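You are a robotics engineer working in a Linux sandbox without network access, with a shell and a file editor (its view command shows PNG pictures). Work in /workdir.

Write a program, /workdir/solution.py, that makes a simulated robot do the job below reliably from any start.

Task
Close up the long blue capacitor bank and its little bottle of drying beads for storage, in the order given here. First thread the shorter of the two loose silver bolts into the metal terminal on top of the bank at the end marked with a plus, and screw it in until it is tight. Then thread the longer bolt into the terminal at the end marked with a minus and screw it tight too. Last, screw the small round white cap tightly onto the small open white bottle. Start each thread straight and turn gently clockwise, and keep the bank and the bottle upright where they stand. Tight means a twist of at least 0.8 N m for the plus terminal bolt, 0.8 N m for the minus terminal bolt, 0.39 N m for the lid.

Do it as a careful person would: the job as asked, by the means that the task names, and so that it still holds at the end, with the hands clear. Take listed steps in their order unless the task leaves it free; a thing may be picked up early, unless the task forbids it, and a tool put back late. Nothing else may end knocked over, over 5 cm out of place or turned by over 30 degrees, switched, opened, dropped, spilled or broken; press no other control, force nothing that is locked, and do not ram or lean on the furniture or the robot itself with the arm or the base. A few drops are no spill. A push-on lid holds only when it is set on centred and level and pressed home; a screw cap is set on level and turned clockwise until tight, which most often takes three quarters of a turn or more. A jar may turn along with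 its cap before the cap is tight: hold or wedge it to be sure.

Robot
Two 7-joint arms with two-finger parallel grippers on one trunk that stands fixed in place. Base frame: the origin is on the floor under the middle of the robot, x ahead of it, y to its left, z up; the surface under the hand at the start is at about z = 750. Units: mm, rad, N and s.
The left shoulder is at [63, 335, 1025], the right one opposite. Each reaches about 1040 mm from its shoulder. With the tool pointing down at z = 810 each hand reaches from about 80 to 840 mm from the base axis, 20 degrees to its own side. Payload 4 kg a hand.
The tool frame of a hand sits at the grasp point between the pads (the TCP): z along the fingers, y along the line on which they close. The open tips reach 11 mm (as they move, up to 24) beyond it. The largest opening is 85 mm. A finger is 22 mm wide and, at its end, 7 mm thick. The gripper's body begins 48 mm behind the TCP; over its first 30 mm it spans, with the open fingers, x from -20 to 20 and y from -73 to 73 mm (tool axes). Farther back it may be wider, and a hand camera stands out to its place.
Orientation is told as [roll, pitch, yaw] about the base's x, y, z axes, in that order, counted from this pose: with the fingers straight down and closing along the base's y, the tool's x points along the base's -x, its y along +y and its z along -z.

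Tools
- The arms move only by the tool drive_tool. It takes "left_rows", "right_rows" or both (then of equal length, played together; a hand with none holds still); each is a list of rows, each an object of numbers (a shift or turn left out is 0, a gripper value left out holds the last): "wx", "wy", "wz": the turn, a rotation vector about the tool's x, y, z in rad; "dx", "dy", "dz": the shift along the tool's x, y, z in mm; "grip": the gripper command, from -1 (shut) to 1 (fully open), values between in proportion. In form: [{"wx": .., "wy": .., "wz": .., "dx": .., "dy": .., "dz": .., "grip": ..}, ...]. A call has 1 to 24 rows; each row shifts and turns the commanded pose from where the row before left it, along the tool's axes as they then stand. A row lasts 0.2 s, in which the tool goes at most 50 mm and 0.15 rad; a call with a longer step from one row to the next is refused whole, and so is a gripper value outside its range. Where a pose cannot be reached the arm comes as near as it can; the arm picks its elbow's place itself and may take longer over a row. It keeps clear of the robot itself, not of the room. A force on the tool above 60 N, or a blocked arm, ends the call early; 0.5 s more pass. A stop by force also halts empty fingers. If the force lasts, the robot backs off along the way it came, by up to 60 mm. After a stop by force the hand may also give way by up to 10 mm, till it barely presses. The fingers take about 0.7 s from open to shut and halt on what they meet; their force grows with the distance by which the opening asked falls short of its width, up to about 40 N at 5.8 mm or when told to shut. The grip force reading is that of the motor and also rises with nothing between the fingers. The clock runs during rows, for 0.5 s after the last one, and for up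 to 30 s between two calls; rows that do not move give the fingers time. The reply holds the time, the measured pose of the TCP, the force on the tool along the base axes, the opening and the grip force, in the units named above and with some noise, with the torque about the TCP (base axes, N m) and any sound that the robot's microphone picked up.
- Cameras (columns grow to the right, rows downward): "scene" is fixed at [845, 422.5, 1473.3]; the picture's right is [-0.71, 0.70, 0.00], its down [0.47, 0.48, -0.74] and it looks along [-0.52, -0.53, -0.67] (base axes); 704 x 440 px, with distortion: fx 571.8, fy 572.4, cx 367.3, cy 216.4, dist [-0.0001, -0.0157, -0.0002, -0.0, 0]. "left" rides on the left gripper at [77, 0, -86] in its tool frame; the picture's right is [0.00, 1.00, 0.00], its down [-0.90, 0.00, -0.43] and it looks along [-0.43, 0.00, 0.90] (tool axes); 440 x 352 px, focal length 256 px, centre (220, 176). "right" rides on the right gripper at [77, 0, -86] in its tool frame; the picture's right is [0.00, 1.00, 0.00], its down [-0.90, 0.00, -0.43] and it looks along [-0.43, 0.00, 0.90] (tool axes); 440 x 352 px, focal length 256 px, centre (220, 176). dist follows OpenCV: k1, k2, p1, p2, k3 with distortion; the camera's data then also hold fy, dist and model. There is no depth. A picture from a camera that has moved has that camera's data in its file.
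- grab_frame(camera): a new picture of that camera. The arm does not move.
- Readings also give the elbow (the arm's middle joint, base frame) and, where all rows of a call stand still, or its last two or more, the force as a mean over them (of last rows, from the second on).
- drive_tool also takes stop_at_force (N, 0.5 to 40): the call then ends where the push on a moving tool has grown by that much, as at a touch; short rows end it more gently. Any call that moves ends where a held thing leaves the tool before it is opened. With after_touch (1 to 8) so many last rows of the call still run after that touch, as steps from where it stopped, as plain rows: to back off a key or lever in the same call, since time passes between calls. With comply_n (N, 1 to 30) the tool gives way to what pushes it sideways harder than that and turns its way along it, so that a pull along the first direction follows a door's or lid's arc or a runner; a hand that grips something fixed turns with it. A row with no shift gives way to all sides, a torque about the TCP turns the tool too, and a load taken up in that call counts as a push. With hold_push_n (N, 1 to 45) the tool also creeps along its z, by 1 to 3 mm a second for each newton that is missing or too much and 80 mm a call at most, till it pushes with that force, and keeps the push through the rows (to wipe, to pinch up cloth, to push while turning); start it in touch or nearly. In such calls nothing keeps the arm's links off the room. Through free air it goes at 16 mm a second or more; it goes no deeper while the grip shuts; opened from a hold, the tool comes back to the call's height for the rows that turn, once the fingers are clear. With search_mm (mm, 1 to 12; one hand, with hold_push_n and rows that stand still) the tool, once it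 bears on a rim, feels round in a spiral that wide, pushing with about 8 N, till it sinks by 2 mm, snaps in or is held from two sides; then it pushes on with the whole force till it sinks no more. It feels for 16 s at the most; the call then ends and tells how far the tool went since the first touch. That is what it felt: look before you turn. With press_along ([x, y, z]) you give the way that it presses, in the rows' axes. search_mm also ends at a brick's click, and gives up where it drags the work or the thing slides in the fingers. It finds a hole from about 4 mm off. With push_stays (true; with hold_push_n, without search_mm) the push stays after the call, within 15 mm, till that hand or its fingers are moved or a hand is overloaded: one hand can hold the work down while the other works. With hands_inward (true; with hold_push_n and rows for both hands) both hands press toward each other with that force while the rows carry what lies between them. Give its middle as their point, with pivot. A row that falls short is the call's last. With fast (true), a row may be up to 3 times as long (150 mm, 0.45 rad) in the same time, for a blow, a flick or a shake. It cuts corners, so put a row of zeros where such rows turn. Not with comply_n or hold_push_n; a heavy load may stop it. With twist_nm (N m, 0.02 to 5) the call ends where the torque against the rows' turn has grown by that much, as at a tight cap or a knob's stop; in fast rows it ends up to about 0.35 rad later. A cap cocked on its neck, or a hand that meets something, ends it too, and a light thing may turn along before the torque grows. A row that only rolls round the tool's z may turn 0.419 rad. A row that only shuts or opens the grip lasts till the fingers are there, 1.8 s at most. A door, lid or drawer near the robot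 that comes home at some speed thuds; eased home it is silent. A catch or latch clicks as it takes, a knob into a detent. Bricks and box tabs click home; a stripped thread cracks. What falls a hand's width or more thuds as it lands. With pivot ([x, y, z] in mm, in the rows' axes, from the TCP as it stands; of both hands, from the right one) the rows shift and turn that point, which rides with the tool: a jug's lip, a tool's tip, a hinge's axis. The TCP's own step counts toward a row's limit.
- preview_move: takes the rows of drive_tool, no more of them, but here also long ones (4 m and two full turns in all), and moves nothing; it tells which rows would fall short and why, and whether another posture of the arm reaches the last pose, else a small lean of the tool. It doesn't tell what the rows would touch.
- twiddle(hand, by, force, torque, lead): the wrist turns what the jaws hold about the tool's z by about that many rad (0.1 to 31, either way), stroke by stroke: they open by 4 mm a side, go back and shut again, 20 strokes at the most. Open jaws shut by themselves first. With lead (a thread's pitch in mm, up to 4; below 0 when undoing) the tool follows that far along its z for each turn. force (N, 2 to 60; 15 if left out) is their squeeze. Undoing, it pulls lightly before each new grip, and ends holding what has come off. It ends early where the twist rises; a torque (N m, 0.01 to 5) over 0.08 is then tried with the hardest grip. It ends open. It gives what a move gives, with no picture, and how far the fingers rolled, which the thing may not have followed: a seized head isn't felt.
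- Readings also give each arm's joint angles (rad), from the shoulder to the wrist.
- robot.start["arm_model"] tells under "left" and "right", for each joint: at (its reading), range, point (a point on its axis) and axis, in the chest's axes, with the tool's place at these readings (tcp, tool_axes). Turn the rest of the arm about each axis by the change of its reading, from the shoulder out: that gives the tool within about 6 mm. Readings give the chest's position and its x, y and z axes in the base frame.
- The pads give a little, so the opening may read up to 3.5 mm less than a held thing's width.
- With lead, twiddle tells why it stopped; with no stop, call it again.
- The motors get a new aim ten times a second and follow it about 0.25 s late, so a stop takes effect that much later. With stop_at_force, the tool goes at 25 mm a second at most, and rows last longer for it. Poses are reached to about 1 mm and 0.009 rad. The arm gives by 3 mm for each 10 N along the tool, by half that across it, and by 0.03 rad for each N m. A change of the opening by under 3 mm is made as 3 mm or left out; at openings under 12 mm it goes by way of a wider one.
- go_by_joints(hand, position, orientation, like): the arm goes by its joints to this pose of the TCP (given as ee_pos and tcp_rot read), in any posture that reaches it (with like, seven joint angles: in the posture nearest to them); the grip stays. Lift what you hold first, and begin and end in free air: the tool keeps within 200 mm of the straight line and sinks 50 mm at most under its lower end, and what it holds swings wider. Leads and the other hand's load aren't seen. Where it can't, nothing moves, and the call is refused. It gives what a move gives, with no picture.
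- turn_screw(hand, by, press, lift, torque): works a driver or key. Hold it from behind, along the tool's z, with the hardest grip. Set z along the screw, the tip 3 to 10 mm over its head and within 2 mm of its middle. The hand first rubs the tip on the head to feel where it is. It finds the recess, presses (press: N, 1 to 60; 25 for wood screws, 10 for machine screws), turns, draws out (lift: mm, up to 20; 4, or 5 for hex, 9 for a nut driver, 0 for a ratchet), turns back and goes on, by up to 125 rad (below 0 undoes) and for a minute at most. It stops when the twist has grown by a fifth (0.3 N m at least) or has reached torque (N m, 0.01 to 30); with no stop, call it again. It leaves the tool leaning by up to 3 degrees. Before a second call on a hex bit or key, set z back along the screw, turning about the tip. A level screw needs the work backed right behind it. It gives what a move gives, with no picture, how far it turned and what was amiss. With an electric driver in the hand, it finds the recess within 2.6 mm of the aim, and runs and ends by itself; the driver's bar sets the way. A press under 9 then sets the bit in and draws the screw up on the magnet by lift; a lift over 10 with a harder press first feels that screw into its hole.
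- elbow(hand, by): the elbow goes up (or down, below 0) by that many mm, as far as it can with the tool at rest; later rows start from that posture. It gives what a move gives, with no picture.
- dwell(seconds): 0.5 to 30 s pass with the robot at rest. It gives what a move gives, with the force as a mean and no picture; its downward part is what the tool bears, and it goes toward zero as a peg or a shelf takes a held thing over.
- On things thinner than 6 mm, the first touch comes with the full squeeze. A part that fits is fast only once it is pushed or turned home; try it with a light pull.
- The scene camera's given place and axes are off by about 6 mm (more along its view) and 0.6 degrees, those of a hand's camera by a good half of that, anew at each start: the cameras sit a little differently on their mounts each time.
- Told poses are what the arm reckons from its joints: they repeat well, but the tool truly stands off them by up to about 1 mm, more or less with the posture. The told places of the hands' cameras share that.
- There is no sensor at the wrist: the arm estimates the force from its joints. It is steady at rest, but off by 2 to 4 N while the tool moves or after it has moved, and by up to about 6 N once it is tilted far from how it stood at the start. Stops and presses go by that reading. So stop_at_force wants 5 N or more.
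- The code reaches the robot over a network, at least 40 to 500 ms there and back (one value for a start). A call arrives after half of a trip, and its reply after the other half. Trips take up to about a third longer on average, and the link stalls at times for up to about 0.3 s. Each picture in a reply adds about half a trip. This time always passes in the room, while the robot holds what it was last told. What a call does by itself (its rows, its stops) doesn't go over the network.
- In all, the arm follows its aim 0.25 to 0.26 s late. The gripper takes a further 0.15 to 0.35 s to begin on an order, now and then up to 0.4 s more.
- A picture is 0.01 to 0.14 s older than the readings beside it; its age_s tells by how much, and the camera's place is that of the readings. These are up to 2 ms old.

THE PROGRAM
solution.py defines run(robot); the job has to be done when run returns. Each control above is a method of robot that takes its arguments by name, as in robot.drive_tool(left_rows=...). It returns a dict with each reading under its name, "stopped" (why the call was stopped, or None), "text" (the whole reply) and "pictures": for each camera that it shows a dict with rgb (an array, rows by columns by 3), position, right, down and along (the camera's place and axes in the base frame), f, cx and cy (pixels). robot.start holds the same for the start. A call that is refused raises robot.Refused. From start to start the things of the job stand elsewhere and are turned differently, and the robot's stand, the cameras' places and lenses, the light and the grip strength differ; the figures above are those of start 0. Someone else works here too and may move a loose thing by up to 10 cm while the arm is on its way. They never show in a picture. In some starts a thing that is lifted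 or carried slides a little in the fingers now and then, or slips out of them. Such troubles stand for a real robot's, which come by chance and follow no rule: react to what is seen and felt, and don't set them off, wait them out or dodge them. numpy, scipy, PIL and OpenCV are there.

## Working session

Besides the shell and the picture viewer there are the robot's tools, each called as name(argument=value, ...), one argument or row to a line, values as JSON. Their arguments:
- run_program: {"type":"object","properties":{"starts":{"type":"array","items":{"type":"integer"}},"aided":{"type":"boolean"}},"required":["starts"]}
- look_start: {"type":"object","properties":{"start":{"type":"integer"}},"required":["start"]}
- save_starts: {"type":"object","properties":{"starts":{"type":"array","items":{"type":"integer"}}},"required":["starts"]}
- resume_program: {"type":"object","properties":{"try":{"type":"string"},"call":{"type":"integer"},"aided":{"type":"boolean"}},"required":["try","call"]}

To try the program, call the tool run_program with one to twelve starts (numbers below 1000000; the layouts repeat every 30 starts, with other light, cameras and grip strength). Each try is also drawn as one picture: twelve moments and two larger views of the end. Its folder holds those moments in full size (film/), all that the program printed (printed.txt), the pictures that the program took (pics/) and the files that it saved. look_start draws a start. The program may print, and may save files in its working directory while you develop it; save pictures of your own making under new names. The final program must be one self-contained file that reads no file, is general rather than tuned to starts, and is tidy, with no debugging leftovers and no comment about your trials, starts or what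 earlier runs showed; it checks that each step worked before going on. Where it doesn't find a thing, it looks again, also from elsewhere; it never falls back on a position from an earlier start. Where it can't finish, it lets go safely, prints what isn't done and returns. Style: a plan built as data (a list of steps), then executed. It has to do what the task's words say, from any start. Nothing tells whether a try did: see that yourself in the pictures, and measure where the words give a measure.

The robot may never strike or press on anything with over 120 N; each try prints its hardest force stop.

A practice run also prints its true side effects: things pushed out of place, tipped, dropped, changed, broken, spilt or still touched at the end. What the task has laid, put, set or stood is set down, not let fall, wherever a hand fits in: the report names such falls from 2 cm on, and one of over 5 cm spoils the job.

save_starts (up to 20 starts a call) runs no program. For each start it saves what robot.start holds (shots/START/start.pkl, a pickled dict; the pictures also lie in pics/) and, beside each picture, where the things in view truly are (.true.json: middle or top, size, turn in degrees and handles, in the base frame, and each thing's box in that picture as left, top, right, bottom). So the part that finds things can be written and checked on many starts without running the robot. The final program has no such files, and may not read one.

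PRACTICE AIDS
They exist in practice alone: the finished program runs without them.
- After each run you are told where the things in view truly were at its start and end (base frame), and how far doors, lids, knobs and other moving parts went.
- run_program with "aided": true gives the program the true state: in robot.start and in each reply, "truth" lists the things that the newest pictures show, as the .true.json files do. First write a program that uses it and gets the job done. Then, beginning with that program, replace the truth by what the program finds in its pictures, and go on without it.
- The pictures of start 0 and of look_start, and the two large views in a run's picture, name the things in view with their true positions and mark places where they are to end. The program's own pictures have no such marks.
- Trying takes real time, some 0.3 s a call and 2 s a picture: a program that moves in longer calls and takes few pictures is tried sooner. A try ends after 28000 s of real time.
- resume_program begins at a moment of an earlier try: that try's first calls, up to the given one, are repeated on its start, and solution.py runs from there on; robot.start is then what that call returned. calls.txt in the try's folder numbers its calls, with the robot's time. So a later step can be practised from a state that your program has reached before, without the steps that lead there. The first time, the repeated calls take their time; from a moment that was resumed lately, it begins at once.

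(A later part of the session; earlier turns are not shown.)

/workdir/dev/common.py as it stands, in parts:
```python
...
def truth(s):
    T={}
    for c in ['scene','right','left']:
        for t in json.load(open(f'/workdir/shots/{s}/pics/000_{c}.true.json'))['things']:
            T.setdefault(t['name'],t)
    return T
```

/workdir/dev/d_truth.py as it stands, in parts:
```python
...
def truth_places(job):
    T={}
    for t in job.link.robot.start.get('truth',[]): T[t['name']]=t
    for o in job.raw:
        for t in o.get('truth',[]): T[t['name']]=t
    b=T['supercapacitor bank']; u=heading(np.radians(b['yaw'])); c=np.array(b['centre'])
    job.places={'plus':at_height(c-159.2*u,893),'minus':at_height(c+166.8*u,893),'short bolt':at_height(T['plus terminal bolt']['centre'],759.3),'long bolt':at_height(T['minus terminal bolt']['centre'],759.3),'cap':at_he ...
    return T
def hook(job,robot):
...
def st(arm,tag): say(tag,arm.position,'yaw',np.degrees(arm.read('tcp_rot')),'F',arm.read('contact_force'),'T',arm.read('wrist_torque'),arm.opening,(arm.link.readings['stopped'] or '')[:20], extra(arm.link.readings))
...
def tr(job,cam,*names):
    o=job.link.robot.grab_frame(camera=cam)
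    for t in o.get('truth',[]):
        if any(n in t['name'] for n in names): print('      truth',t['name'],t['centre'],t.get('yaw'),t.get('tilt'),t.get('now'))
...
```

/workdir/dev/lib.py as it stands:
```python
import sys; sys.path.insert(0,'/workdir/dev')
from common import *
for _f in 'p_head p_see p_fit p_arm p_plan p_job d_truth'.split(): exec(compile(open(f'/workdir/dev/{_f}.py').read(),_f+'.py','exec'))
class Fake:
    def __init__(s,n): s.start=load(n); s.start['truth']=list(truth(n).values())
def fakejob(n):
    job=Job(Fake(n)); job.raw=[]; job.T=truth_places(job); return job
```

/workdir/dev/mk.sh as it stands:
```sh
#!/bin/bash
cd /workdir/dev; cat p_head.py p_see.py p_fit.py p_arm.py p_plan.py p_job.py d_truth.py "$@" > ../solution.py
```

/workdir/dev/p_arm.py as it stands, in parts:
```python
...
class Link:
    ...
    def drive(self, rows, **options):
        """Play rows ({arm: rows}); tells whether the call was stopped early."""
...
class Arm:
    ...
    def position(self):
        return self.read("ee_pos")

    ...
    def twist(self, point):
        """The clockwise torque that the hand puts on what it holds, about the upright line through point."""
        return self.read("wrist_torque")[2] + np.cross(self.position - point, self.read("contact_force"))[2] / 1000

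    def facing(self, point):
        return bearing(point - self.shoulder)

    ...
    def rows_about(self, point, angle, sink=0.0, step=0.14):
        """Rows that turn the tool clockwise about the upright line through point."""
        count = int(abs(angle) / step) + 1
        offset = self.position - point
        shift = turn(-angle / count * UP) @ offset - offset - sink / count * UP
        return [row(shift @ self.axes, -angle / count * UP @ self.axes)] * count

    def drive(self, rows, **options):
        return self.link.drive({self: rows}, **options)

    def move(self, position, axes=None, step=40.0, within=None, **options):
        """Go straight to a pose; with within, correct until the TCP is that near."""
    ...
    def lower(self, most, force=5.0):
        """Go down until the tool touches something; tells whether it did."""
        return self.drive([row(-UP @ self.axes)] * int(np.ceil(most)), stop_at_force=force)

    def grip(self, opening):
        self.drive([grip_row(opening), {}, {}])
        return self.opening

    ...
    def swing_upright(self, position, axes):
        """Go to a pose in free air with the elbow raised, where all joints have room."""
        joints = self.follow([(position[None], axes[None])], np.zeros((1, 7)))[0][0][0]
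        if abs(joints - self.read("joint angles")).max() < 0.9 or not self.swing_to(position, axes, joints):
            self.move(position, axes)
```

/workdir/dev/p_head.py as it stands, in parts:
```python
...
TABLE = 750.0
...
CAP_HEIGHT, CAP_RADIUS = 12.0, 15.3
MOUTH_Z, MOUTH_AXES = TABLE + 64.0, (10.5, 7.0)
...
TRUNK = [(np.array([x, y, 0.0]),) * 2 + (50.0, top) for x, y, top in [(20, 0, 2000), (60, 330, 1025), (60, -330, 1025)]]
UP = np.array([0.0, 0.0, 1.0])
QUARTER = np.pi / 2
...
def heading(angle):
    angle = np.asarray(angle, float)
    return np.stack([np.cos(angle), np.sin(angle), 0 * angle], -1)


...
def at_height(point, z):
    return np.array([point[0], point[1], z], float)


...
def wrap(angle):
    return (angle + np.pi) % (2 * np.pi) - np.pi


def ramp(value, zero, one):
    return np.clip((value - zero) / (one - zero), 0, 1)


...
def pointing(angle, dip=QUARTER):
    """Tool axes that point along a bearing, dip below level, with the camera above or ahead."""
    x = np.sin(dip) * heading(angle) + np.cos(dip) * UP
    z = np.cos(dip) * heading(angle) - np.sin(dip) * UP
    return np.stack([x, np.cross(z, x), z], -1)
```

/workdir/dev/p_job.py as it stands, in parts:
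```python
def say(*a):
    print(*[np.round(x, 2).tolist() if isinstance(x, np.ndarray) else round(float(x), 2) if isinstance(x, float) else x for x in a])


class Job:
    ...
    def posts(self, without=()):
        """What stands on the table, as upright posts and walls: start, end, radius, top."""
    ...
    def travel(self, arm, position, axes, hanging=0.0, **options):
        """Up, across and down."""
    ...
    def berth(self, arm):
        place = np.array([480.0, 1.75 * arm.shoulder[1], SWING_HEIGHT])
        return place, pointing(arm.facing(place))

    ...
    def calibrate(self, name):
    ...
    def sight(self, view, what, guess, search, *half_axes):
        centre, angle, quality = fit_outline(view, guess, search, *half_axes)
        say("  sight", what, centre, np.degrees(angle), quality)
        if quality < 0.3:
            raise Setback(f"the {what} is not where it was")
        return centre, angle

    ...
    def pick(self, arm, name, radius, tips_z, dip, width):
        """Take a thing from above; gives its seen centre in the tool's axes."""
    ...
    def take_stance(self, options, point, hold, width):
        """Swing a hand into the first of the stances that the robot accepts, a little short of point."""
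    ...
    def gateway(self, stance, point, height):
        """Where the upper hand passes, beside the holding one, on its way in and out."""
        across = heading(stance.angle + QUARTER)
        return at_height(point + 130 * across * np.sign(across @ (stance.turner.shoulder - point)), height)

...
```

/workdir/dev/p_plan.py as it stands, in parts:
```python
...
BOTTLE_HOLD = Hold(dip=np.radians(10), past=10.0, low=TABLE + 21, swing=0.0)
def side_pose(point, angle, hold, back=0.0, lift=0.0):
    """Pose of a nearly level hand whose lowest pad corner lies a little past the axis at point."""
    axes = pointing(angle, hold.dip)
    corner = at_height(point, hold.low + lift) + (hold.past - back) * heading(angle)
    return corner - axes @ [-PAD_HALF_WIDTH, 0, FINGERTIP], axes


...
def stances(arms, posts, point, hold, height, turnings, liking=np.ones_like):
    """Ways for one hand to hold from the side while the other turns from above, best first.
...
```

View /workdir/start0/pics/000_scene.png

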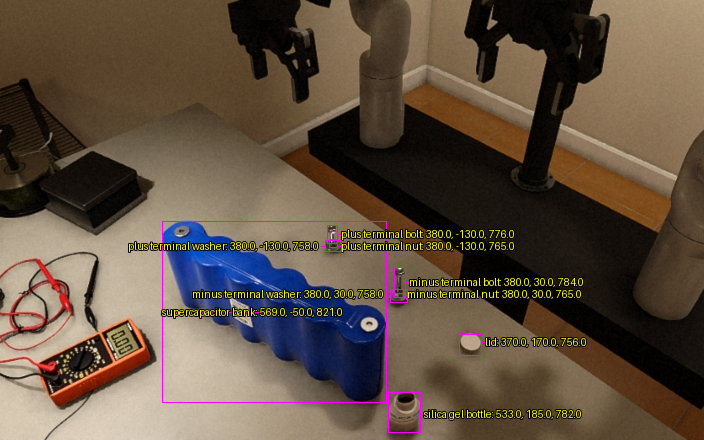

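```bash
cd /workdir; ls; ls runs | tail -50; cat dev/common.py; cat dev/t1.py; cat dev/t2.py; cat dev/e25.py; cat runs/028_start6/printed.txt | cut -c1-260
```

```text
dev
pics
runs
shots
solution.py
start0
003_start0
004_start0
005_start0
006_start0
007_start0
008_start0
009_start0
010_start0
011_start0
012_start0
013_start0
014_start31
014_start32
014_start33
014_start34
014_start35
014_start36
015_start0
015_start1
015_start2
015_start3
015_start4
015_start5
015_start6
015_start7
015_start8
015_start9
016_start0
017_start0
017_start5
018_start6
019_start6
020_start6
021_start6
022_start6
023_start6
024_start6
025_start6
026_start6
027_start6
028_start6
029_start6
import pickle, json, glob, numpy as np, cv2
def load(s): return pickle.load(open(f'/workdir/shots/{s}/start.pkl','rb'))
def truth(s):
    T={}
    for c in ['scene','right','left']:
        for t in json.load(open(f'/workdir/shots/{s}/pics/000_{c}.true.json'))['things']:
            T.setdefault(t['name'],t)
    return T
import pickle,sys,time,functools
exec(open('p_head.py').read()+open('p_see.py').read())
def tru(T):
    b=T['supercapacitor bank']; u=heading(np.radians(b['yaw'])); c=np.array(b['centre'])
    return {'terminal':[c-157.5*u,c+157.5*u],'short bolt':[T['plus terminal bolt']['centre']],'long bolt':[T['minus terminal bolt']['centre']],'cap':[T['lid']['centre']],'bottle':[T['silica gel bottle']['centre']]}
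tiles=[]
for s in range(10):
    T=tru(pickle.load(open(f'../runs/015_start{s}/truth.pkl','rb')))
    vs=[View(p) for t,cc,p,o in pickle.load(open(f'../runs/015_start{s}/log.pkl','rb'))][:5]
    t0=time.time()
    lay=[functools.lru_cache(None)(lambda z,v=v:Patch(v,at_height(v.place+[150,0,0],z),350,1.25)) for v in vs]
    for k,(fn,z) in KINDS.items():
        good=[[] for _ in T[k]]; bad=[]
        for v,l in zip(vs,lay):
            pk=l(z).peaks(fn(l),0.15)
            for i,c in enumerate(T[k]):
                if v.sees(at_height(c,z),12): good[i].append(round(float(max([sc for sc,p in pk if apart(p,c)<20]+[0])),2))
            for sc,p in pk:
                if min(apart(p,c) for c in T[k])>20:
                    bad.append((round(float(sc),2),p[:2].round().astype(int).tolist()))
                    if sc>0.4:
                        im=Patch(v,p,30,0.5).rgb.astype(np.uint8).copy(); cv2.putText(im,f'{k[:4]} {sc:.2f}',(2,12),0,0.45,(255,255,0)); tiles.append((sc,im))
        print(s,k,good,'BAD',sorted(bad)[::-1][:2])
print(time.time()-t0,len(tiles)); tiles=[t for s,t in sorted(tiles,key=lambda x:-x[0])[:84]]
while len(tiles)%14: tiles.append(tiles[0]*0)
cv2.imwrite('t.png',np.vstack([np.hstack(tiles[i:i+14]) for i in range(0,len(tiles),14)])[...,::-1])
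from lib import *
import time
TRUNK=[(np.array([20.,0,0]),)*2+(45,2000)]+[(np.array([60.,y,0]),)*2+(50,1025) for y in(330,-330)]
def one(n):
    try: job=fakejob(n)
    except KeyError as e: return f'{n} missing'
    out=[]
    for name,bolt in (('plus','short bolt'),('minus','long bolt'),('bottle',None)):
        p=job.places[name]
        if bolt:
            job.mounted[bolt]=name
            S=stances(job.arms,job.posts([bolt])+TRUNK,p,WASHER_HOLD,935,[(s*QUARTER,s*QUARTER-0.26,d,f) for s in(1,-1) for d,f in((QUARTER,1),(QUARTER-0.1,.5))])
        else:
            bt=np.radians(job.T['silica gel bottle']['yaw'])
            lik=lambda a: 0.4+0.6*ramp(abs(wrap(2*(bt-a+0.7))/2),1.05,0.8)
            S=stances(job.arms,job.posts(['bottle','cap'])+TRUNK,p,BOTTLE_HOLD,840,[(c+0.78,c-0.78,QUARTER,1-0.2*abs(c)) for c in (0,.78,-.78,1.5,-1.5)],lik)
        if not S: out.append(f'{n} {name} {p[:2].round()} NONE'); continue
        s=S[0]; out.append(' '.join(map(str,(n,name,p[:2].round(),len(S),sum(x.merit>0.3 for x in S),'%.2f'%s.merit,s.holder.name,round(np.degrees(wrap(s.angle))),round(np.degrees(s.turner_angle-s.angle)),round(np.degrees(s.turner_dip)),s.joints.round(1)))))
    return '\n'.join(out)
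import multiprocessing as mp
with mp.Pool(2) as P: R=P.map(one,range(30))
import re
for r in R:
    for l in r.split('\n'):
        if 'NONE' in l or ('miss' not in l and float(l.split(']')[1].split()[2])<(0.2 if 'bottle' in l else 0.5)): print(l)
def run(robot):
    job=Job(robot); L,R=job.arms; c=np.array([647.6,17.2,894.])
    def yaw():
        T={t['name']:t for t in robot.grab_frame(camera='right')['truth']}
        return [T[n]['yaw'] for n in('plus terminal bolt','supercapacitor bank') if n in T]
    p0={a:(a.position,a.axes) for a in job.arms}
    for k,(n,d) in enumerate([(12,0.04),(12,0.04),(12,0.04)]):
        for i in range(n):
            job.link.drive({a:a.rows_about(c,d,step=0.05)+[{}]*(2 if k!=1 else 0) for a in job.arms})
            say(k,round(np.degrees(R.angle),1),'T',L.twist(c),R.twist(c),'raw',L.read('wrist_torque')[2],R.read('wrist_torque')[2],L.opening,R.opening,'F',L.read('contact_force'),R.read('contact_force'),yaw() if i%2 else '')
        job.link.drive({a:[grip_row(38),{}] for a in job.arms}); say('open',L.twist(c),R.twist(c),yaw())
        job.link.drive({a:a.rows_to(*p0[a])+[{}] for a in job.arms}); say('back',L.twist(c),R.twist(c))
        job.link.drive({a:[grip_row(0),{},{}] for a in job.arms}); say('shut',L.twist(c),R.twist(c),L.opening,R.opening,L.read('grasp_force'),R.read('grasp_force'))
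CAL left [2.32, -1.54, 2.49, 3.04, 5.84, -1.59] [370.26, 120.15, 762.0] 0.13
CAL right [-1.04, 0.48, -6.1, 4.24, 0.58, -0.63] [369.21, 119.52, 762.0] 0.27
  sight short bolt [379.92, -179.84, 759.3] 0.0 0.66
  sight short bolt [380.24, -179.74, 759.3] 0.0 0.75
  gripped [380.6, -179.3, 821.7] yaw [0.17, -0.17, 122.21] F [-0.2, -0.7, -0.7] T [0.13, -0.15, -0.16] 14.8  []
  sight short bolt [667.91, 57.17, 915.9] 0.0 0.78
  sight terminal [647.25, 17.26, 893.0] 0.0 0.99
  sight short bolt [626.59, -23.3, 916.2] 0.0 0.88
  sight terminal [647.84, 16.97, 893.0] 0.0 1.0
  washer [0.3, 0.68, 62.4] hole [647.54, 17.11, 893.0]
  touch [646.6, 17.2, 964.7] yaw [0.11, 0.0, -117.97] F [0.6, 0.2, 0.0] T [-0.16, 0.03, -0.12] 14.5 stopped in row 6 (le []
  turned [647.4, 18.1, 963.9] yaw [0.4, -0.11, 62.11] F [-2.7, 1.8, 5.8] T [0.19, -0.22, -0.2] 12.8  []
  pulled [647.5, 18.1, 963.9] yaw [0.8, -0.23, 61.99] F [-2.5, 1.5, -5.4] T [0.16, -0.31, -0.21] 12.8  []
  stroke 3.15 total 1.00 [648.8, 17.1, 963.6] yaw [0.69, -0.4, 61.71] F [-3.6, 1.9, 0.3] T [0.2, -0.2, -0.14] 12.8  []
  stroke 3.15 total 1.50 [647.7, 18.0, 963.2] yaw [0.11, -0.29, 61.59] F [2.8, 0.7, 1.3] T [0.22, -0.21, -0.23] 12.8  []
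  stroke 3.15 total 2.00 [647.5, 18.0, 962.5] yaw [-0.17, 0.52, 61.31] F [-0.3, -0.3, 2.3] T [-0.01, -0.03, -0.06] 12.8  []
  stroke 3.15 total 2.50 [647.9, 18.7, 961.2] yaw [-0.57, -0.4, 61.59] F [-0.8, 1.0, 0.1] T [0.09, -0.17, -0.11] 12.8  []
  stroke 3.14 total 3.00 [647.7, 17.9, 960.5] yaw [-0.29, -0.11, 61.54] F [-0.6, 2.2, -1.9] T [0.11, -0.25, -0.05] 12.8  []
  stroke 0.25 total 3.04 [647.5, 17.4, 960.9] yaw [0.11, 0.17, -132.98] F [-2.1, 0.0, -0.4] T [-0.04, -0.25, -0.06] 12.8 stopped in row 3 (le []
  stroke 3.15 total 3.54 [648.2, 18.1, 959.8] yaw [0.4, 0.11, 61.48] F [0.7, 1.9, 0.1] T [0.33, -0.06, -0.15] 12.8  []
  stroke 3.14 total 4.04 [648.5, 19.1, 960.2] yaw [0.0, 0.4, 61.42] F [-1.0, -0.4, -0.5] T [-0.11, -0.07, -0.11] 12.8  []
  stroke 3.14 total 4.54 [648.0, 17.9, 958.5] yaw [0.29, -0.06, 61.99] F [0.3, 2.3, 1.4] T [0.09, -0.21, -0.02] 12.8  []
  stroke 3.15 total 5.05 [647.9, 17.5, 957.9] yaw [-0.29, -0.11, 61.82] F [-0.9, 2.7, -0.3] T [0.14, -0.24, -0.12] 12.8  []
  stroke 3.14 total 5.54 [647.8, 18.1, 957.7] yaw [-0.29, -0.29, 61.88] F [0.2, 2.5, 0.9] T [-0.11, -0.01, -0.1] 12.8  []
  stroke 3.00 total 6.02 [647.9, 17.9, 957.4] yaw [0.11, 0.11, 69.61] F [-1.0, -0.6, 0.6] T [0.24, -0.36, -0.1] 13.3 stopped in row 23 (l []
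  stroke 1.06 total 6.19 [648.0, 17.9, 956.6] yaw [0.29, -0.52, -178.88] F [-0.2, -1.2, 0.9] T [0.04, -0.29, -0.14] 13.9 stopped in row 9 (le []
  stroke 0.02 total 6.20 [647.6, 17.5, 957.0] yaw [0.0, -0.4, -119.18] F [-0.8, -1.6, -0.1] T [0.19, -0.29, 0.14] 13.9 stopped in row 2 (le []
      truth supercapacitor bank [590.0, -130.0, 821.0] -111.0 0 None
      truth plus terminal bolt [648.0, 18.0, 911.0] -122.0 0 None
      truth minus terminal bolt [380.0, -20.0, 784.0] 90.0 0 None
  stance 1.0 left 276.0 366.0 90.0 [-0.11, 0.8, 0.04, 1.42, -1.43, 1.51, 2.22]
   joints [-0.15, 1.07, -0.02, 1.44, -1.43, 1.44, 2.51] [425.0, 389.7, 1225.7]
  sight washer [647.82, 17.14, 894.3] 0.0 0.76
  side touch True [646.7, 32.1, 902.6] yaw [0.11, 80.1, 96.03] F [0.3, 1.2, 2.4] T [-0.05, 0.02, 0.02] 42.3 stopped in row 12 (l []
  side grip [646.1, 32.4, 903.4] yaw [0.0, 79.98, 95.91] F [-1.0, 1.1, 1.0] T [-0.08, -0.07, 0.0] 27.5  []
  top touch True [647.3, 17.8, 912.4] yaw [0.17, 0.34, -173.89] F [0.0, -0.3, 1.0] T [0.18, -0.14, -0.01] 38.1 stopped in row 18 (r []
  top grip [647.4, 18.0, 913.9] yaw [0.11, 0.4, -173.78] F [-0.2, 0.8, -0.4] T [0.21, -0.23, -0.02] 28.1  []
  side [646.1, 32.4, 903.3] yaw [0.11, 79.98, 96.03] F [-1.3, 1.1, 1.1] T [-0.03, -0.04, 0.05] 27.5  []
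      truth supercapacitor bank [590.0, -130.0, 821.0] -111.0 0 None
      truth plus terminal bolt [648.0, 18.0, 911.0] -122.0 0 None
      truth minus terminal bolt [380.0, -20.0, 784.0] 90.0 0 None
   T 0.27 0.2 27.5 28.1 [-1.7, 0.3, 1.2] [0.6, 3.5, -0.1] 4.27
      truth plus terminal bolt [648.0, 18.0, 911.0] -124.0 0 None
      truth minus terminal bolt [380.0, -20.0, 784.0] 90.0 0 None
   T 0.3 0.23 27.2 28.1 [-2.0, 0.3, 1.6] [0.4, 2.9, -0.4] 2.21
      truth plus terminal bolt [648.0, 18.0, 911.0] -126.0 0 None
      truth minus terminal bolt [380.0, -20.0, 784.0] 90.0 0 None
   T 0.41 0.45 27.2 28.1 [-1.3, 0.7, 1.5] [-1.7, 1.3, -0.7] -0.21
      truth plus terminal bolt [648.0, 18.0, 911.0] -128.0 0 None
      truth minus terminal bolt [380.0, -20.0, 784.0] 90.0 0 None
   T 0.09 0.39 26.9 28.1 [0.9, 0.8, 1.1] [-0.3, 2.6, -1.3] -2.38
      truth plus terminal bolt [648.0, 17.0, 911.0] -128.0 0 None
      truth minus terminal bolt [380.0, -20.0, 784.0] 90.0 0 None
   T 0.48 0.29 26.9 28.1 [0.5, -0.7, 1.5] [-3.6, 1.1, -0.8] -4.67
      truth plus terminal bolt [648.0, 17.0, 911.0] -128.0 0 None
      truth minus terminal bolt [380.0, -20.0, 784.0] 90.0 0 None
   T 0.19 0.24 27.5 28.1 [2.0, 0.3, 2.4] [-0.4, 0.4, 0.7] -7.08
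      truth plus terminal bolt [649.0, 17.0, 911.0] -128.0 0 None
      truth minus terminal bolt [380.0, -20.0, 784.0] 90.0 0 None
   T 0.4 0.36 27.5 27.5 [2.1, -0.8, 1.3] [-2.1, -0.1, -1.4] -9.32
      truth plus terminal bolt [649.0, 17.0, 911.0] -128.0 0 None
      truth minus terminal bolt [380.0, -20.0, 784.0] 90.0 0 None
   T 0.22 0.29 27.5 27.5 [2.9, 0.4, 1.8] [-1.6, -0.3, -1.1] -11.49
      truth plus terminal bolt [649.0, 17.0, 911.0] -129.0 0 None
      truth minus terminal bolt [380.0, -20.0, 784.0] 90.0 0 None
   T 0.39 0.37 27.5 27.5 [-0.8, 3.2, 2.0] [-0.1, -1.0, -0.3] -13.73
      truth plus terminal bolt [649.0, 17.0, 911.0] -130.0 0 None
      truth minus terminal bolt [380.0, -20.0, 784.0] 90.0 0 None
   T 0.48 0.35 27.5 27.5 [1.4, 2.2, 1.2] [-0.1, -0.1, 0.2] -16.31
      truth plus terminal bolt [649.0, 17.0, 911.0] -131.0 0 None
      truth minus terminal bolt [380.0, -20.0, 784.0] 90.0 0 None
   T 0.52 0.39 27.5 27.5 [0.9, 0.7, 1.6] [0.9, 1.6, -0.1] -18.14
      truth plus terminal bolt [649.0, 17.0, 911.0] -132.0 0 None
      truth minus terminal bolt [380.0, -20.0, 784.0] 90.0 0 None
   T 0.55 0.32 27.5 28.1 [1.1, 0.7, 0.3] [0.2, 2.8, 0.8] -20.43
      truth plus terminal bolt [649.0, 17.0, 911.0] -133.0 0 None
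      truth minus terminal bolt [380.0, -20.0, 784.0] 90.0 0 None
      truth supercapacitor bank [590.0, -130.0, 821.0] -111.0 0 None
      truth plus terminal bolt [649.0, 17.0, 911.0] -133.0 0 None
      truth minus terminal bolt [380.0, -20.0, 784.0] 90.0 0 None
```

```bash
cd /workdir; grep -n "twiddle\|turn_screw" dev/*.py | cut -c1-250; for r in 005 006 007 008 009 010 011 012 013; do echo == $r; grep -v "^$" runs/${r}_start0/printed.txt | tail -8 | cut -c1-330; done
```

```text
dev/e11.py:19:    b.call('twiddle',show=h,hand=h,by=1.0,torque=0.9,force=60); print(yaw())
dev/e3.py:16:        b.call('twiddle',show=h,hand=h,by=3.0,lead=1.25,torque=1.0); b.pic(h,f'tw{i}'); b.tr(h,'plus','super')
dev/e4.py:4:        o=b.call('twiddle',show=h,hand=h,by=6.28,lead=1.25,torque=1.0); b.tr(h,'plus terminal bolt','super')
dev/e7.py:25:    b.call('twiddle',show=h,hand=h,by=2.0,lead=1.25,torque=0.9,force=60); b.tr(h,'plus terminal bolt','super')
== 005
      truth plus terminal washer [609.0, -208.0, 900.0] None None -0.2
twiddle t 114.0 r [608.4, -208.4, 956.9] [-0.012, -0.003, 1.052] F [0.4, -1.7, 0.1] T [0.14, 0.04, -0.08] op 26.0 0.2 q7 -2.096 stop None
   >> ['fingers rolled: 3.002', 'strokes: 3']
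      truth supercapacitor bank [571.0, -54.0, 821.0] 104.0 0 None
      truth plus terminal bolt [609.0, -208.0, 916.0] 109.0 0 None
      truth plus terminal nut [609.0, -208.0, 905.0] None None 90.0
      truth plus spring washer [609.0, -208.0, 901.0] None None 0.3
      truth plus terminal washer [609.0, -208.0, 899.0] None None -0.2
== 006
twiddle t 241.3 r [608.6, -206.9, 951.2] [-0.035, 0.002, 1.054] F [0.5, -1.5, -1.2] T [0.22, 0.06, -0.03] op 24.8 0.1 q7 -2.098 stop None
   >> ['fingers rolled: 6.283', 'strokes: 3']
      truth supercapacitor bank [571.0, -54.0, 821.0] 104.0 0 None
      truth plus terminal bolt [609.0, -208.0, 911.0] 110.0 0 None
twiddle t 273.1 r [606.9, -208.2, 951.3] [-0.039, 0.014, 1.065] F [-0.8, -0.9, -1.6] T [0.03, -0.22, 0.01] op 26.4 0.0 q7 -2.094 stop None
   >> ['fingers rolled: 6.283', 'strokes: 3']
      truth supercapacitor bank [571.0, -54.0, 821.0] 104.0 0 None
      truth plus terminal bolt [608.0, -208.0, 911.0] 102.0 0 None
== 007
      truth supercapacitor bank [571.0, -54.0, 821.0] 104.0 0 None
      truth plus terminal bolt [609.0, -208.0, 911.0] 101.0 0 None
drive_tool t 283.9 r [609.1, -207.7, 956.6] [0.005, 0.004, 1.478] F [0.0, -0.6, -1.5] T [0.03, -0.11, 0.07] op 14.8 39.8 q7 -2.023 stop None
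drive_tool t 285.4 r [609.1, -208.0, 956.6] [0.003, 0.002, 1.281] F [-1.3, -2.6, -1.5] T [0.24, -0.19, 0.03] op 14.8 39.4 q7 -2.196 stop None
drive_tool t 286.9 r [609.1, -207.4, 956.5] [0.004, 0.002, 1.07] F [0.0, -1.4, -1.2] T [-0.06, -0.1, -0.15] op 14.0 39.1 q7 -2.393 stop None
      truth supercapacitor bank [571.0, -54.0, 821.0] 104.0 0 None
      truth plus terminal bolt [609.0, -208.0, 911.0] 101.0 0 None
drive_tool t 288.7 r [609.3, -207.3, 956.5] [0.002, 0.002, 0.89] F [0.2, -0.9, -1.4] T [0.05, -0.14, 0.28] op 13.2 40.2 q7 -2.552 stop None
== 008
      truth plus terminal bolt [609.0, -208.0, 911.0] 101.0 0 None
drive_tool t 276.5 r [609.3, -207.6, 945.0] [0.0, -0.007, -2.316] F [-0.8, -1.9, -1.2] T [0.25, -0.14, -0.06] op 42.8 0.1 q7 0.119 stop None
===== washer
drive_tool t 283.0 r [608.6, -208.1, 919.9] [0.002, -0.007, -1.131] F [-0.3, -1.5, 1.0] T [-0.06, -0.1, 0.04] op 16.8 39.3 q7 1.143 stop None
drive_tool t 287.5 r [609.1, -208.0, 920.4] [0.003, -0.002, -2.22] F [-0.4, -1.3, 1.7] T [0.06, 0.0, 0.26] op 15.6 39.8 q7 0.127 stop None
      truth supercapacitor bank [571.0, -54.0, 821.0] 104.0 0 None
      truth plus terminal bolt [609.0, -208.0, 911.0] 101.0 0 None
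drive_tool t 289.7 r [609.2, -208.1, 918.0] [0.005, -0.002, -2.231] F [-0.8, -0.8, -1.1] T [0.0, -0.14, -0.02] op 42.4 0.0 q7 0.117 stop None
== 009
  th 0.5 op 28.0 -> 27.6 yaw -1.24 Tz -0.35 F [0.0, -1.0, -1.2] stopped in row 3 (ri
  th 0.6 op 28.0 -> 27.6 yaw -1.84 Tz 0.38 F [0.4, -0.7, -1.3] -
      truth supercapacitor bank [571.0, -54.0, 821.0] 104.0 0 None
      truth plus terminal bolt [609.0, -208.0, 911.0] 98.0 0 None
twiddle t 372.9 r [609.6, -208.4, 956.5] [-0.007, 0.0, -3.051] F [-0.9, -1.4, -1.2] T [0.18, -0.15, 0.01] op 20.8 0.1 q7 -0.15 stop None
   >> ['fingers rolled: 2.007', 'strokes: 2']
      truth supercapacitor bank [571.0, -54.0, 821.0] 104.0 0 None
      truth plus terminal bolt [609.0, -208.0, 911.0] 98.0 0 None
== 010
drive_tool t 291.0 r [609.0, -208.9, 919.2] [0.008, -0.002, -1.622] F [-3.3, -2.8, 2.0] T [0.21, 0.15, -0.11] op 16.8 38.6 q7 0.838 stop stopped in row 10 (right hand): the torque grew by the amount asked; the commanded pose is now the measured one
   >> ['stopped in row 10 (right hand): the torque grew by the amount asked; the commanded pose is now the measured one']
      truth supercapacitor bank [571.0, -54.0, 821.0] 104.0 0 None
      truth plus terminal bolt [609.0, -208.0, 911.0] 100.0 0 None
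drive_tool t 299.9 r [609.7, -207.7, 919.2] [0.016, -0.013, -1.208] F [-9.2, -5.4, 44.1] T [0.18, 0.15, 0.06] op 16.8 39.0 q7 1.204 stop None
drive_tool t 306.2 r [609.8, -210.2, 919.2] [0.014, -0.002, -1.885] F [-10.2, -8.3, 45.0] T [-0.19, 0.2, 0.6] op 16.4 39.0 q7 0.613 stop None
      truth supercapacitor bank [571.0, -54.0, 821.0] 104.0 0 None
      truth plus terminal bolt [610.0, -209.0, 911.0] 100.0 0 None
== 011
move->[ 608.7 -207.8  956. ] t 252.1 r [609.3, -207.3, 956.7] [0.0, 0.0, -1.204] F [0.6, -1.1, -0.5] T [0.16, 0.0, 0.05] op 30.0 0.1 q7 1.21 stop None
go_by_joints t 260.7 l [513.4, -163.9, 992.4] [-0.016, 1.311, 2.688] F [2.5, 0.8, 1.3] T [-0.04, 0.29, -0.28] op 85.2 0.1 q7 0.424 stop None
move->[ 513.7 -163.5  932.9] t 261.9 l [514.1, -163.6, 933.7] [0.021, 1.311, 2.723] F [0.6, 2.4, 1.1] T [-0.23, 0.35, -0.38] op 45.2 0.0 q7 0.297 stop None
every row is in reach
move->[ 595.2 -201.5  913.9] t 267.2 l [595.6, -200.9, 913.5] [-0.024, 1.304, 2.69] F [0.3, 2.0, 2.0] T [-0.2, 0.33, -0.37] op 45.2 0.1 q7 0.377 stop None
drive_tool t 271.6 l [595.8, -201.6, 904.5] [0.004, 1.307, 2.709] F [0.6, 0.1, 4.0] T [0.04, 0.44, -0.01] op 45.2 0.1 q7 0.349 stop stopped in row 12 (left hand): the force on the tool changed by as much as was asked; the commanded pose now lies on the row's line, as far along as the tool got
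   >> ["stopped in row 12 (left hand): the force on the tool changed by as much as was asked; the commanded pose now lies on the row's line, as far along as the tool got"]
drive_tool t 273.9 l [595.6, -201.6, 904.7] [0.006, 1.307, 2.709] F [0.6, 0.4, 3.3] T [-0.03, 0.45, -0.17] op 27.6 39.9 q7 0.349 stop None
== 012
Tl 0.01 Tr 0.39 sum 0.40 yaw 2.267 -1.52 F [1.2, -1.5, 0.6] [-2.5, -2.2, -0.7] op 26.8 14.0 [(92.0, [609.0, -208.0, 911.0]), (104.0, [571.0, -53.0, 821.0])] None
Tl 0.29 Tr 0.37 sum 0.66 yaw 2.222 -1.564 F [-0.4, -3.7, -0.2] [-4.8, -2.9, -0.5] op 26.8 14.4 [(92.0, [608.0, -208.0, 911.0]), (104.0, [571.0, -53.0, 821.0])] None
Tl 0.89 Tr 0.16 sum 1.05 yaw 2.199 -1.607 F [-1.8, -2.2, 0.9] [-3.4, -1.8, -1.2] op 26.8 14.4 [(91.0, [608.0, -207.0, 911.0]), (103.0, [573.0, -52.0, 822.0])] None
Tl 1.26 Tr 0.23 sum 1.49 yaw 2.187 -1.649 F [-6.5, 1.7, 2.9] [-4.6, -1.2, -0.1] op 26.8 14.4 [(89.0, [607.0, -206.0, 911.0]), (101.0, [577.0, -50.0, 822.0])] None
Tl 0.49 Tr 0.15 sum 0.64 yaw 2.129 -1.693 F [-5.0, 4.7, 1.9] [-3.7, -0.8, 0.6] op 26.8 14.4 [(86.0, [607.0, -206.0, 911.0]), (99.0, [583.0, -49.0, 822.0])] None
Tl 0.78 Tr 0.25 sum 1.03 yaw 2.093 -1.733 F [-4.6, 3.2, 1.6] [-3.5, -0.6, 0.6] op 26.8 14.4 [(84.0, [608.0, -206.0, 912.0]), (96.0, [590.0, -48.0, 822.0])] None
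Tl 1.20 Tr 0.05 sum 1.25 yaw 2.051 -1.768 F [-5.0, 1.8, 2.6] [-3.5, 0.1, -1.1] op 26.8 14.4 [(82.0, [608.0, -206.0, 912.0]), (94.0, [596.0, -47.0, 822.0])] None
Tl -0.51 Tr 0.04 sum -0.47 yaw 2.017 -1.761 F [1.5, 2.8, 0.5] [0.2, -1.0, -0.8] op 45.2 30.0 [(82.0, [607.0, -206.0, 911.0]), (94.0, [596.0, -47.0, 821.0])] None
== 013
yaw -77.1 Tz 0.54 [1.0, -0.2, -2.0] 28.0 
yaw -78.1 Tz 0.55 [0.2, -1.1, -1.6] 28.0 [98.0, 104.0]
yaw -79.4 Tz 0.29 [-1.4, -0.5, -0.4] 28.0 
yaw -80.1 Tz 0.32 [0.4, -1.1, 2.3] 28.0 [98.0, 104.0]
drive_tool t 294.1 r [608.1, -207.3, 919.9] [0.003, -0.005, -1.405] F [0.2, -0.9, -2.2] T [0.02, 0.01, -0.07] op 42.8 0.0 q7 0.998 stop None
twiddle t 305.1 r [608.8, -207.7, 920.5] [-0.002, 0.002, -2.051] F [-0.4, -1.3, -1.2] T [0.12, -0.1, -0.02] op 41.6 0.1 q7 0.592 stop None
   >> ['fingers rolled: 0.995', 'strokes: 1']
[98.0, 104.0]
```

```bash
cd /workdir; python - <<'E'
import sys; sys.path.insert(0,'dev')
from common import *
for n in range(30):
    T=truth(n)
    def f(k): 
        t=T.get(k); return (np.round(t['centre'][:2]).astype(int).tolist(),t.get('yaw')) if t else None
    print(n,f('supercapacitor bank'),f('plus terminal bolt'),f('minus terminal bolt'),f('lid'),f('silica gel bottle'))
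print(truth(0)['lid'],truth(0)['silica gel bottle'])
print(sorted({k for n in range(30) for k in truth(n)}))
E
```

```text
0 ([569, -50], 104.0) ([380, -130], 90.0) ([380, 30], 90.0) ([370, 170], 90.0) ([533, 185], 148.0)
1 ([457, -52], 93.0) ([380, -130], 90.0) ([380, 30], 90.0) ([370, 170], 90.0) ([455, 327], 66.0)
2 ([536, -39], -104.0) ([430, -130], 90.0) ([430, 30], 90.0) ([420, 170], 90.0) ([547, 227], -113.0)
3 ([652, -119], 76.0) ([430, -180], 90.0) ([430, -20], 90.0) ([420, 120], 90.0) ([504, 385], 168.0)
4 ([546, -119], -111.0) ([380, -180], 90.0) ([380, -20], 90.0) ([370, 120], 90.0) ([299, 257], -110.0)
5 ([453, -117], -112.0) ([330, -180], 90.0) ([330, -20], 90.0) ([320, 120], 90.0) ([259, 183], -91.0)
6 ([590, -131], -111.0) ([380, -180], 90.0) ([380, -20], 90.0) ([370, 120], 90.0) ([373, 249], 65.0)
7 ([513, -166], -176.0) ([380, -230], 90.0) ([380, -70], 90.0) ([370, 70], 90.0) ([303, 324], 157.0)
8 ([613, -96], -76.0) ([430, -180], 90.0) ([430, -20], 90.0) ([420, 120], 90.0) ([513, 392], 4.0)
9 ([515, -127], 93.0) ([330, -180], 90.0) ([330, -20], 90.0) ([320, 120], 90.0) ([489, 160], -80.0)
10 ([579, -163], 116.0) ([430, -180], 90.0) ([430, -20], 90.0) ([420, 120], 90.0) ([457, 418], 28.0)
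11 ([606, -148], 126.0) ([430, -180], 90.0) ([430, -20], 90.0) ([420, 120], 90.0) ([433, 247], -162.0)
12 ([528, -23], 122.0) ([330, -130], 90.0) ([330, 30], 90.0) ([320, 170], 90.0) ([464, 424], 163.0)
13 ([501, -180], -1.0) ([380, -280], 90.0) ([380, -120], 90.0) ([370, 20], 90.0) ([306, 13], -57.0)
14 ([452, -165], -110.0) ([330, -230], 90.0) ([330, -70], 90.0) ([320, 70], 90.0) ([396, 302], 104.0)
15 ([558, -123], -72.0) ([330, -180], 90.0) ([330, -20], 90.0) ([320, 120], 90.0) ([338, 441], -24.0)
16 ([589, -72], -87.0) None None ([370, 170], 90.0) ([461, 497], -72.0)
17 ([613, -190], -75.0) ([430, -230], 90.0) ([430, -70], 90.0) ([420, 70], 90.0) ([381, 154], 47.0)
18 ([614, -49], -106.0) ([380, -130], 90.0) ([380, 30], 90.0) ([370, 170], 90.0) ([371, 342], -150.0)
19 ([638, -70], -94.0) None ([430, 30], 90.0) ([420, 170], 90.0) ([502, 380], -71.0)
20 ([574, -140], -98.0) ([430, -180], 90.0) ([430, -20], 90.0) ([420, 120], 90.0) ([377, 322], -8.0)
21 ([555, -84], 112.0) ([380, -130], 90.0) ([380, 30], 90.0) ([370, 170], 90.0) ([379, 286], -143.0)
22 ([402, -132], -95.0) ([330, -180], 90.0) ([330, -20], 90.0) ([320, 120], 90.0) ([399, 238], 130.0)
23 ([550, -137], 96.0) ([380, -180], 90.0) ([380, -20], 90.0) ([370, 120], 90.0) ([400, 419], -19.0)
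24 ([632, -206], 71.0) ([430, -230], 90.0) ([430, -70], 90.0) ([420, 70], 90.0) ([495, 333], 98.0)
25 ([477, -152], -91.0) ([330, -180], 90.0) ([330, -20], 90.0) ([320, 120], 90.0) ([309, 406], -63.0)
26 ([512, -103], 101.0) ([330, -130], 90.0) ([330, 30], 90.0) ([320, 170], 90.0) ([348, 341], 140.0)
27 ([840, 129], -142.0) None None None ([660, 375], -59.0)
28 ([581, -121], 106.0) ([380, -180], 90.0) ([380, -20], 90.0) ([370, 120], 90.0) ([348, 330], 153.0)
29 ([503, -189], -77.0) ([380, -230], 90.0) ([380, -70], 90.0) ([370, 70], 90.0) ([306, 142], 15.0)
{'name': 'lid', 'centre': [370.0, 170.0, 756.0], 'size': [31.0, 31.0, 12.0], 'yaw': 90.0, 'tilt': 0, 'foot_top_z': [750.0, 762.0], 'box': [459, 334, 481, 355]} {'name': 'silica gel bottle', 'centre': [533.0, 185.0, 782.0], 'size': [41.0, 28.0, 64.0], 'yaw': 148.0, 'tilt': 0, 'foot_top_z': [750.0, 814.0], 'box': [388, 392, 420, 432]}
['black box lid', 'black probe lead', 'black storage box', 'blank disc', 'clear disc case', 'disc case lid', 'disc spindle', 'insulating tape', 'lid', 'minus terminal bolt', 'minus terminal nut', 'minus terminal washer', 'multimeter', 'multimeter range dial', 'nine-volt battery', 'offcut of white wire', 'pen pot', 'plus terminal bolt', 'plus terminal nut', 'plus terminal washer', 'power strip switch', 'red test probe', 'round battery', 'shrink-wrapped pack of blank discs', 'silica gel bottle', 'steel parts dish', 'supercapacitor bank', 'test lamp']
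```

```bash
cd /workdir/dev; cat > e30.py <<'E'
def cap_bottle(self):
    hold=BOTTLE_HOLD
    arm=self.left; b=self.places['bottle']
    self.travel(arm, at_height(b-40*heading(arm.facing(b)),900), pointing(arm.facing(b)))
    mouth,lie=self.sight(arm.view(),'bottle',b,14,*MOUTH_AXES); self.places['bottle']=mouth
    liking=lambda a: 0.4+0.6*ramp(abs(wrap(2*(lie-a+0.7))/2),1.05,0.8)
    turnings=[(c+0.78,c-0.78,QUARTER,1-0.2*abs(c)) for c in (0,.78,-.78,1.5,-1.5)]
    options=stances(self.arms,self.posts(['bottle','cap'])+TRUNK,mouth,hold,840,turnings,liking)
    turner=options[0].turner; options=[s for s in options if s.turner is turner]
    held=self.pick(turner,'cap',CAP_RADIUS,TABLE+2.5,QUARTER,30.4)
    stance=self.take_stance(options,mouth,hold,64); holder=stance.holder
    holder.move(*side_pose(mouth,stance.angle,hold,45,12),within=1.0)
    try: self.sight(holder.view(),'bottle',mouth,6,*MOUTH_AXES)
    except Setback as e: print(e)
    holder.move(*side_pose(mouth,stance.angle,hold),step=12,within=0.6,stop_at_force=10)
    holder.grip(0); st(holder,'side grip'); tr(self,holder.name,'bottle')
    axes=pointing(stance.turner_angle)
    self.travel(turner,self.gateway(stance,mouth,TABLE+200),axes)
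    turner.move(at_height(mouth,935),axes,within=1.0)
    view=turner.view()
    mouth,_=self.sight(view,'bottle',mouth,6,*MOUTH_AXES)
    cap,_=self.sight(view,'cap',turner.position+turner.axes@held,5,CAP_RADIUS)
    say('held',held,(cap-turner.position)@turner.axes); held=(cap-turner.position)@turner.axes
    turner.move(mouth+(CAP_HEIGHT+5)*UP-axes@held,axes,step=25,within=0.5,stop_at_force=10)
    st(turner,'over'); tr(self,turner.name,'lid','bottle')
    say('touch',turner.lower(20)); st(turner,'touch'); tr(self,turner.name,'lid','bottle')
    return stance,mouth
def run(robot):
    job=Job(robot); hook(job,robot)
    T=truth_places(job)
    for a in job.arms: a.swing_upright(*job.berth(a))
    job.calibrate('left'); job.calibrate('right')
    stance,mouth=cap_bottle(job); t,h=stance.turner,stance.holder
    for k in range(7):
        for i in range(3):
            stopped=t.drive(t.rows_about(mouth,np.pi/6,step=0.1)+[{}]*2,hold_push_n=6,twist_nm=0.45)
            st(t,f'{k} {i}'); say('    twist',t.twist(mouth),h.twist(mouth),h.opening); tr(job,t.name,'lid','bottle')
            if stopped: break
        if stopped: break
        t.grip(42); z=t.position[2]
        t.move(at_height(mouth,z),pointing(stance.turner_angle),within=0.7); t.grip(0); st(t,'regrip')
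E
./mk.sh e30.py
```

```text
(no output)
```

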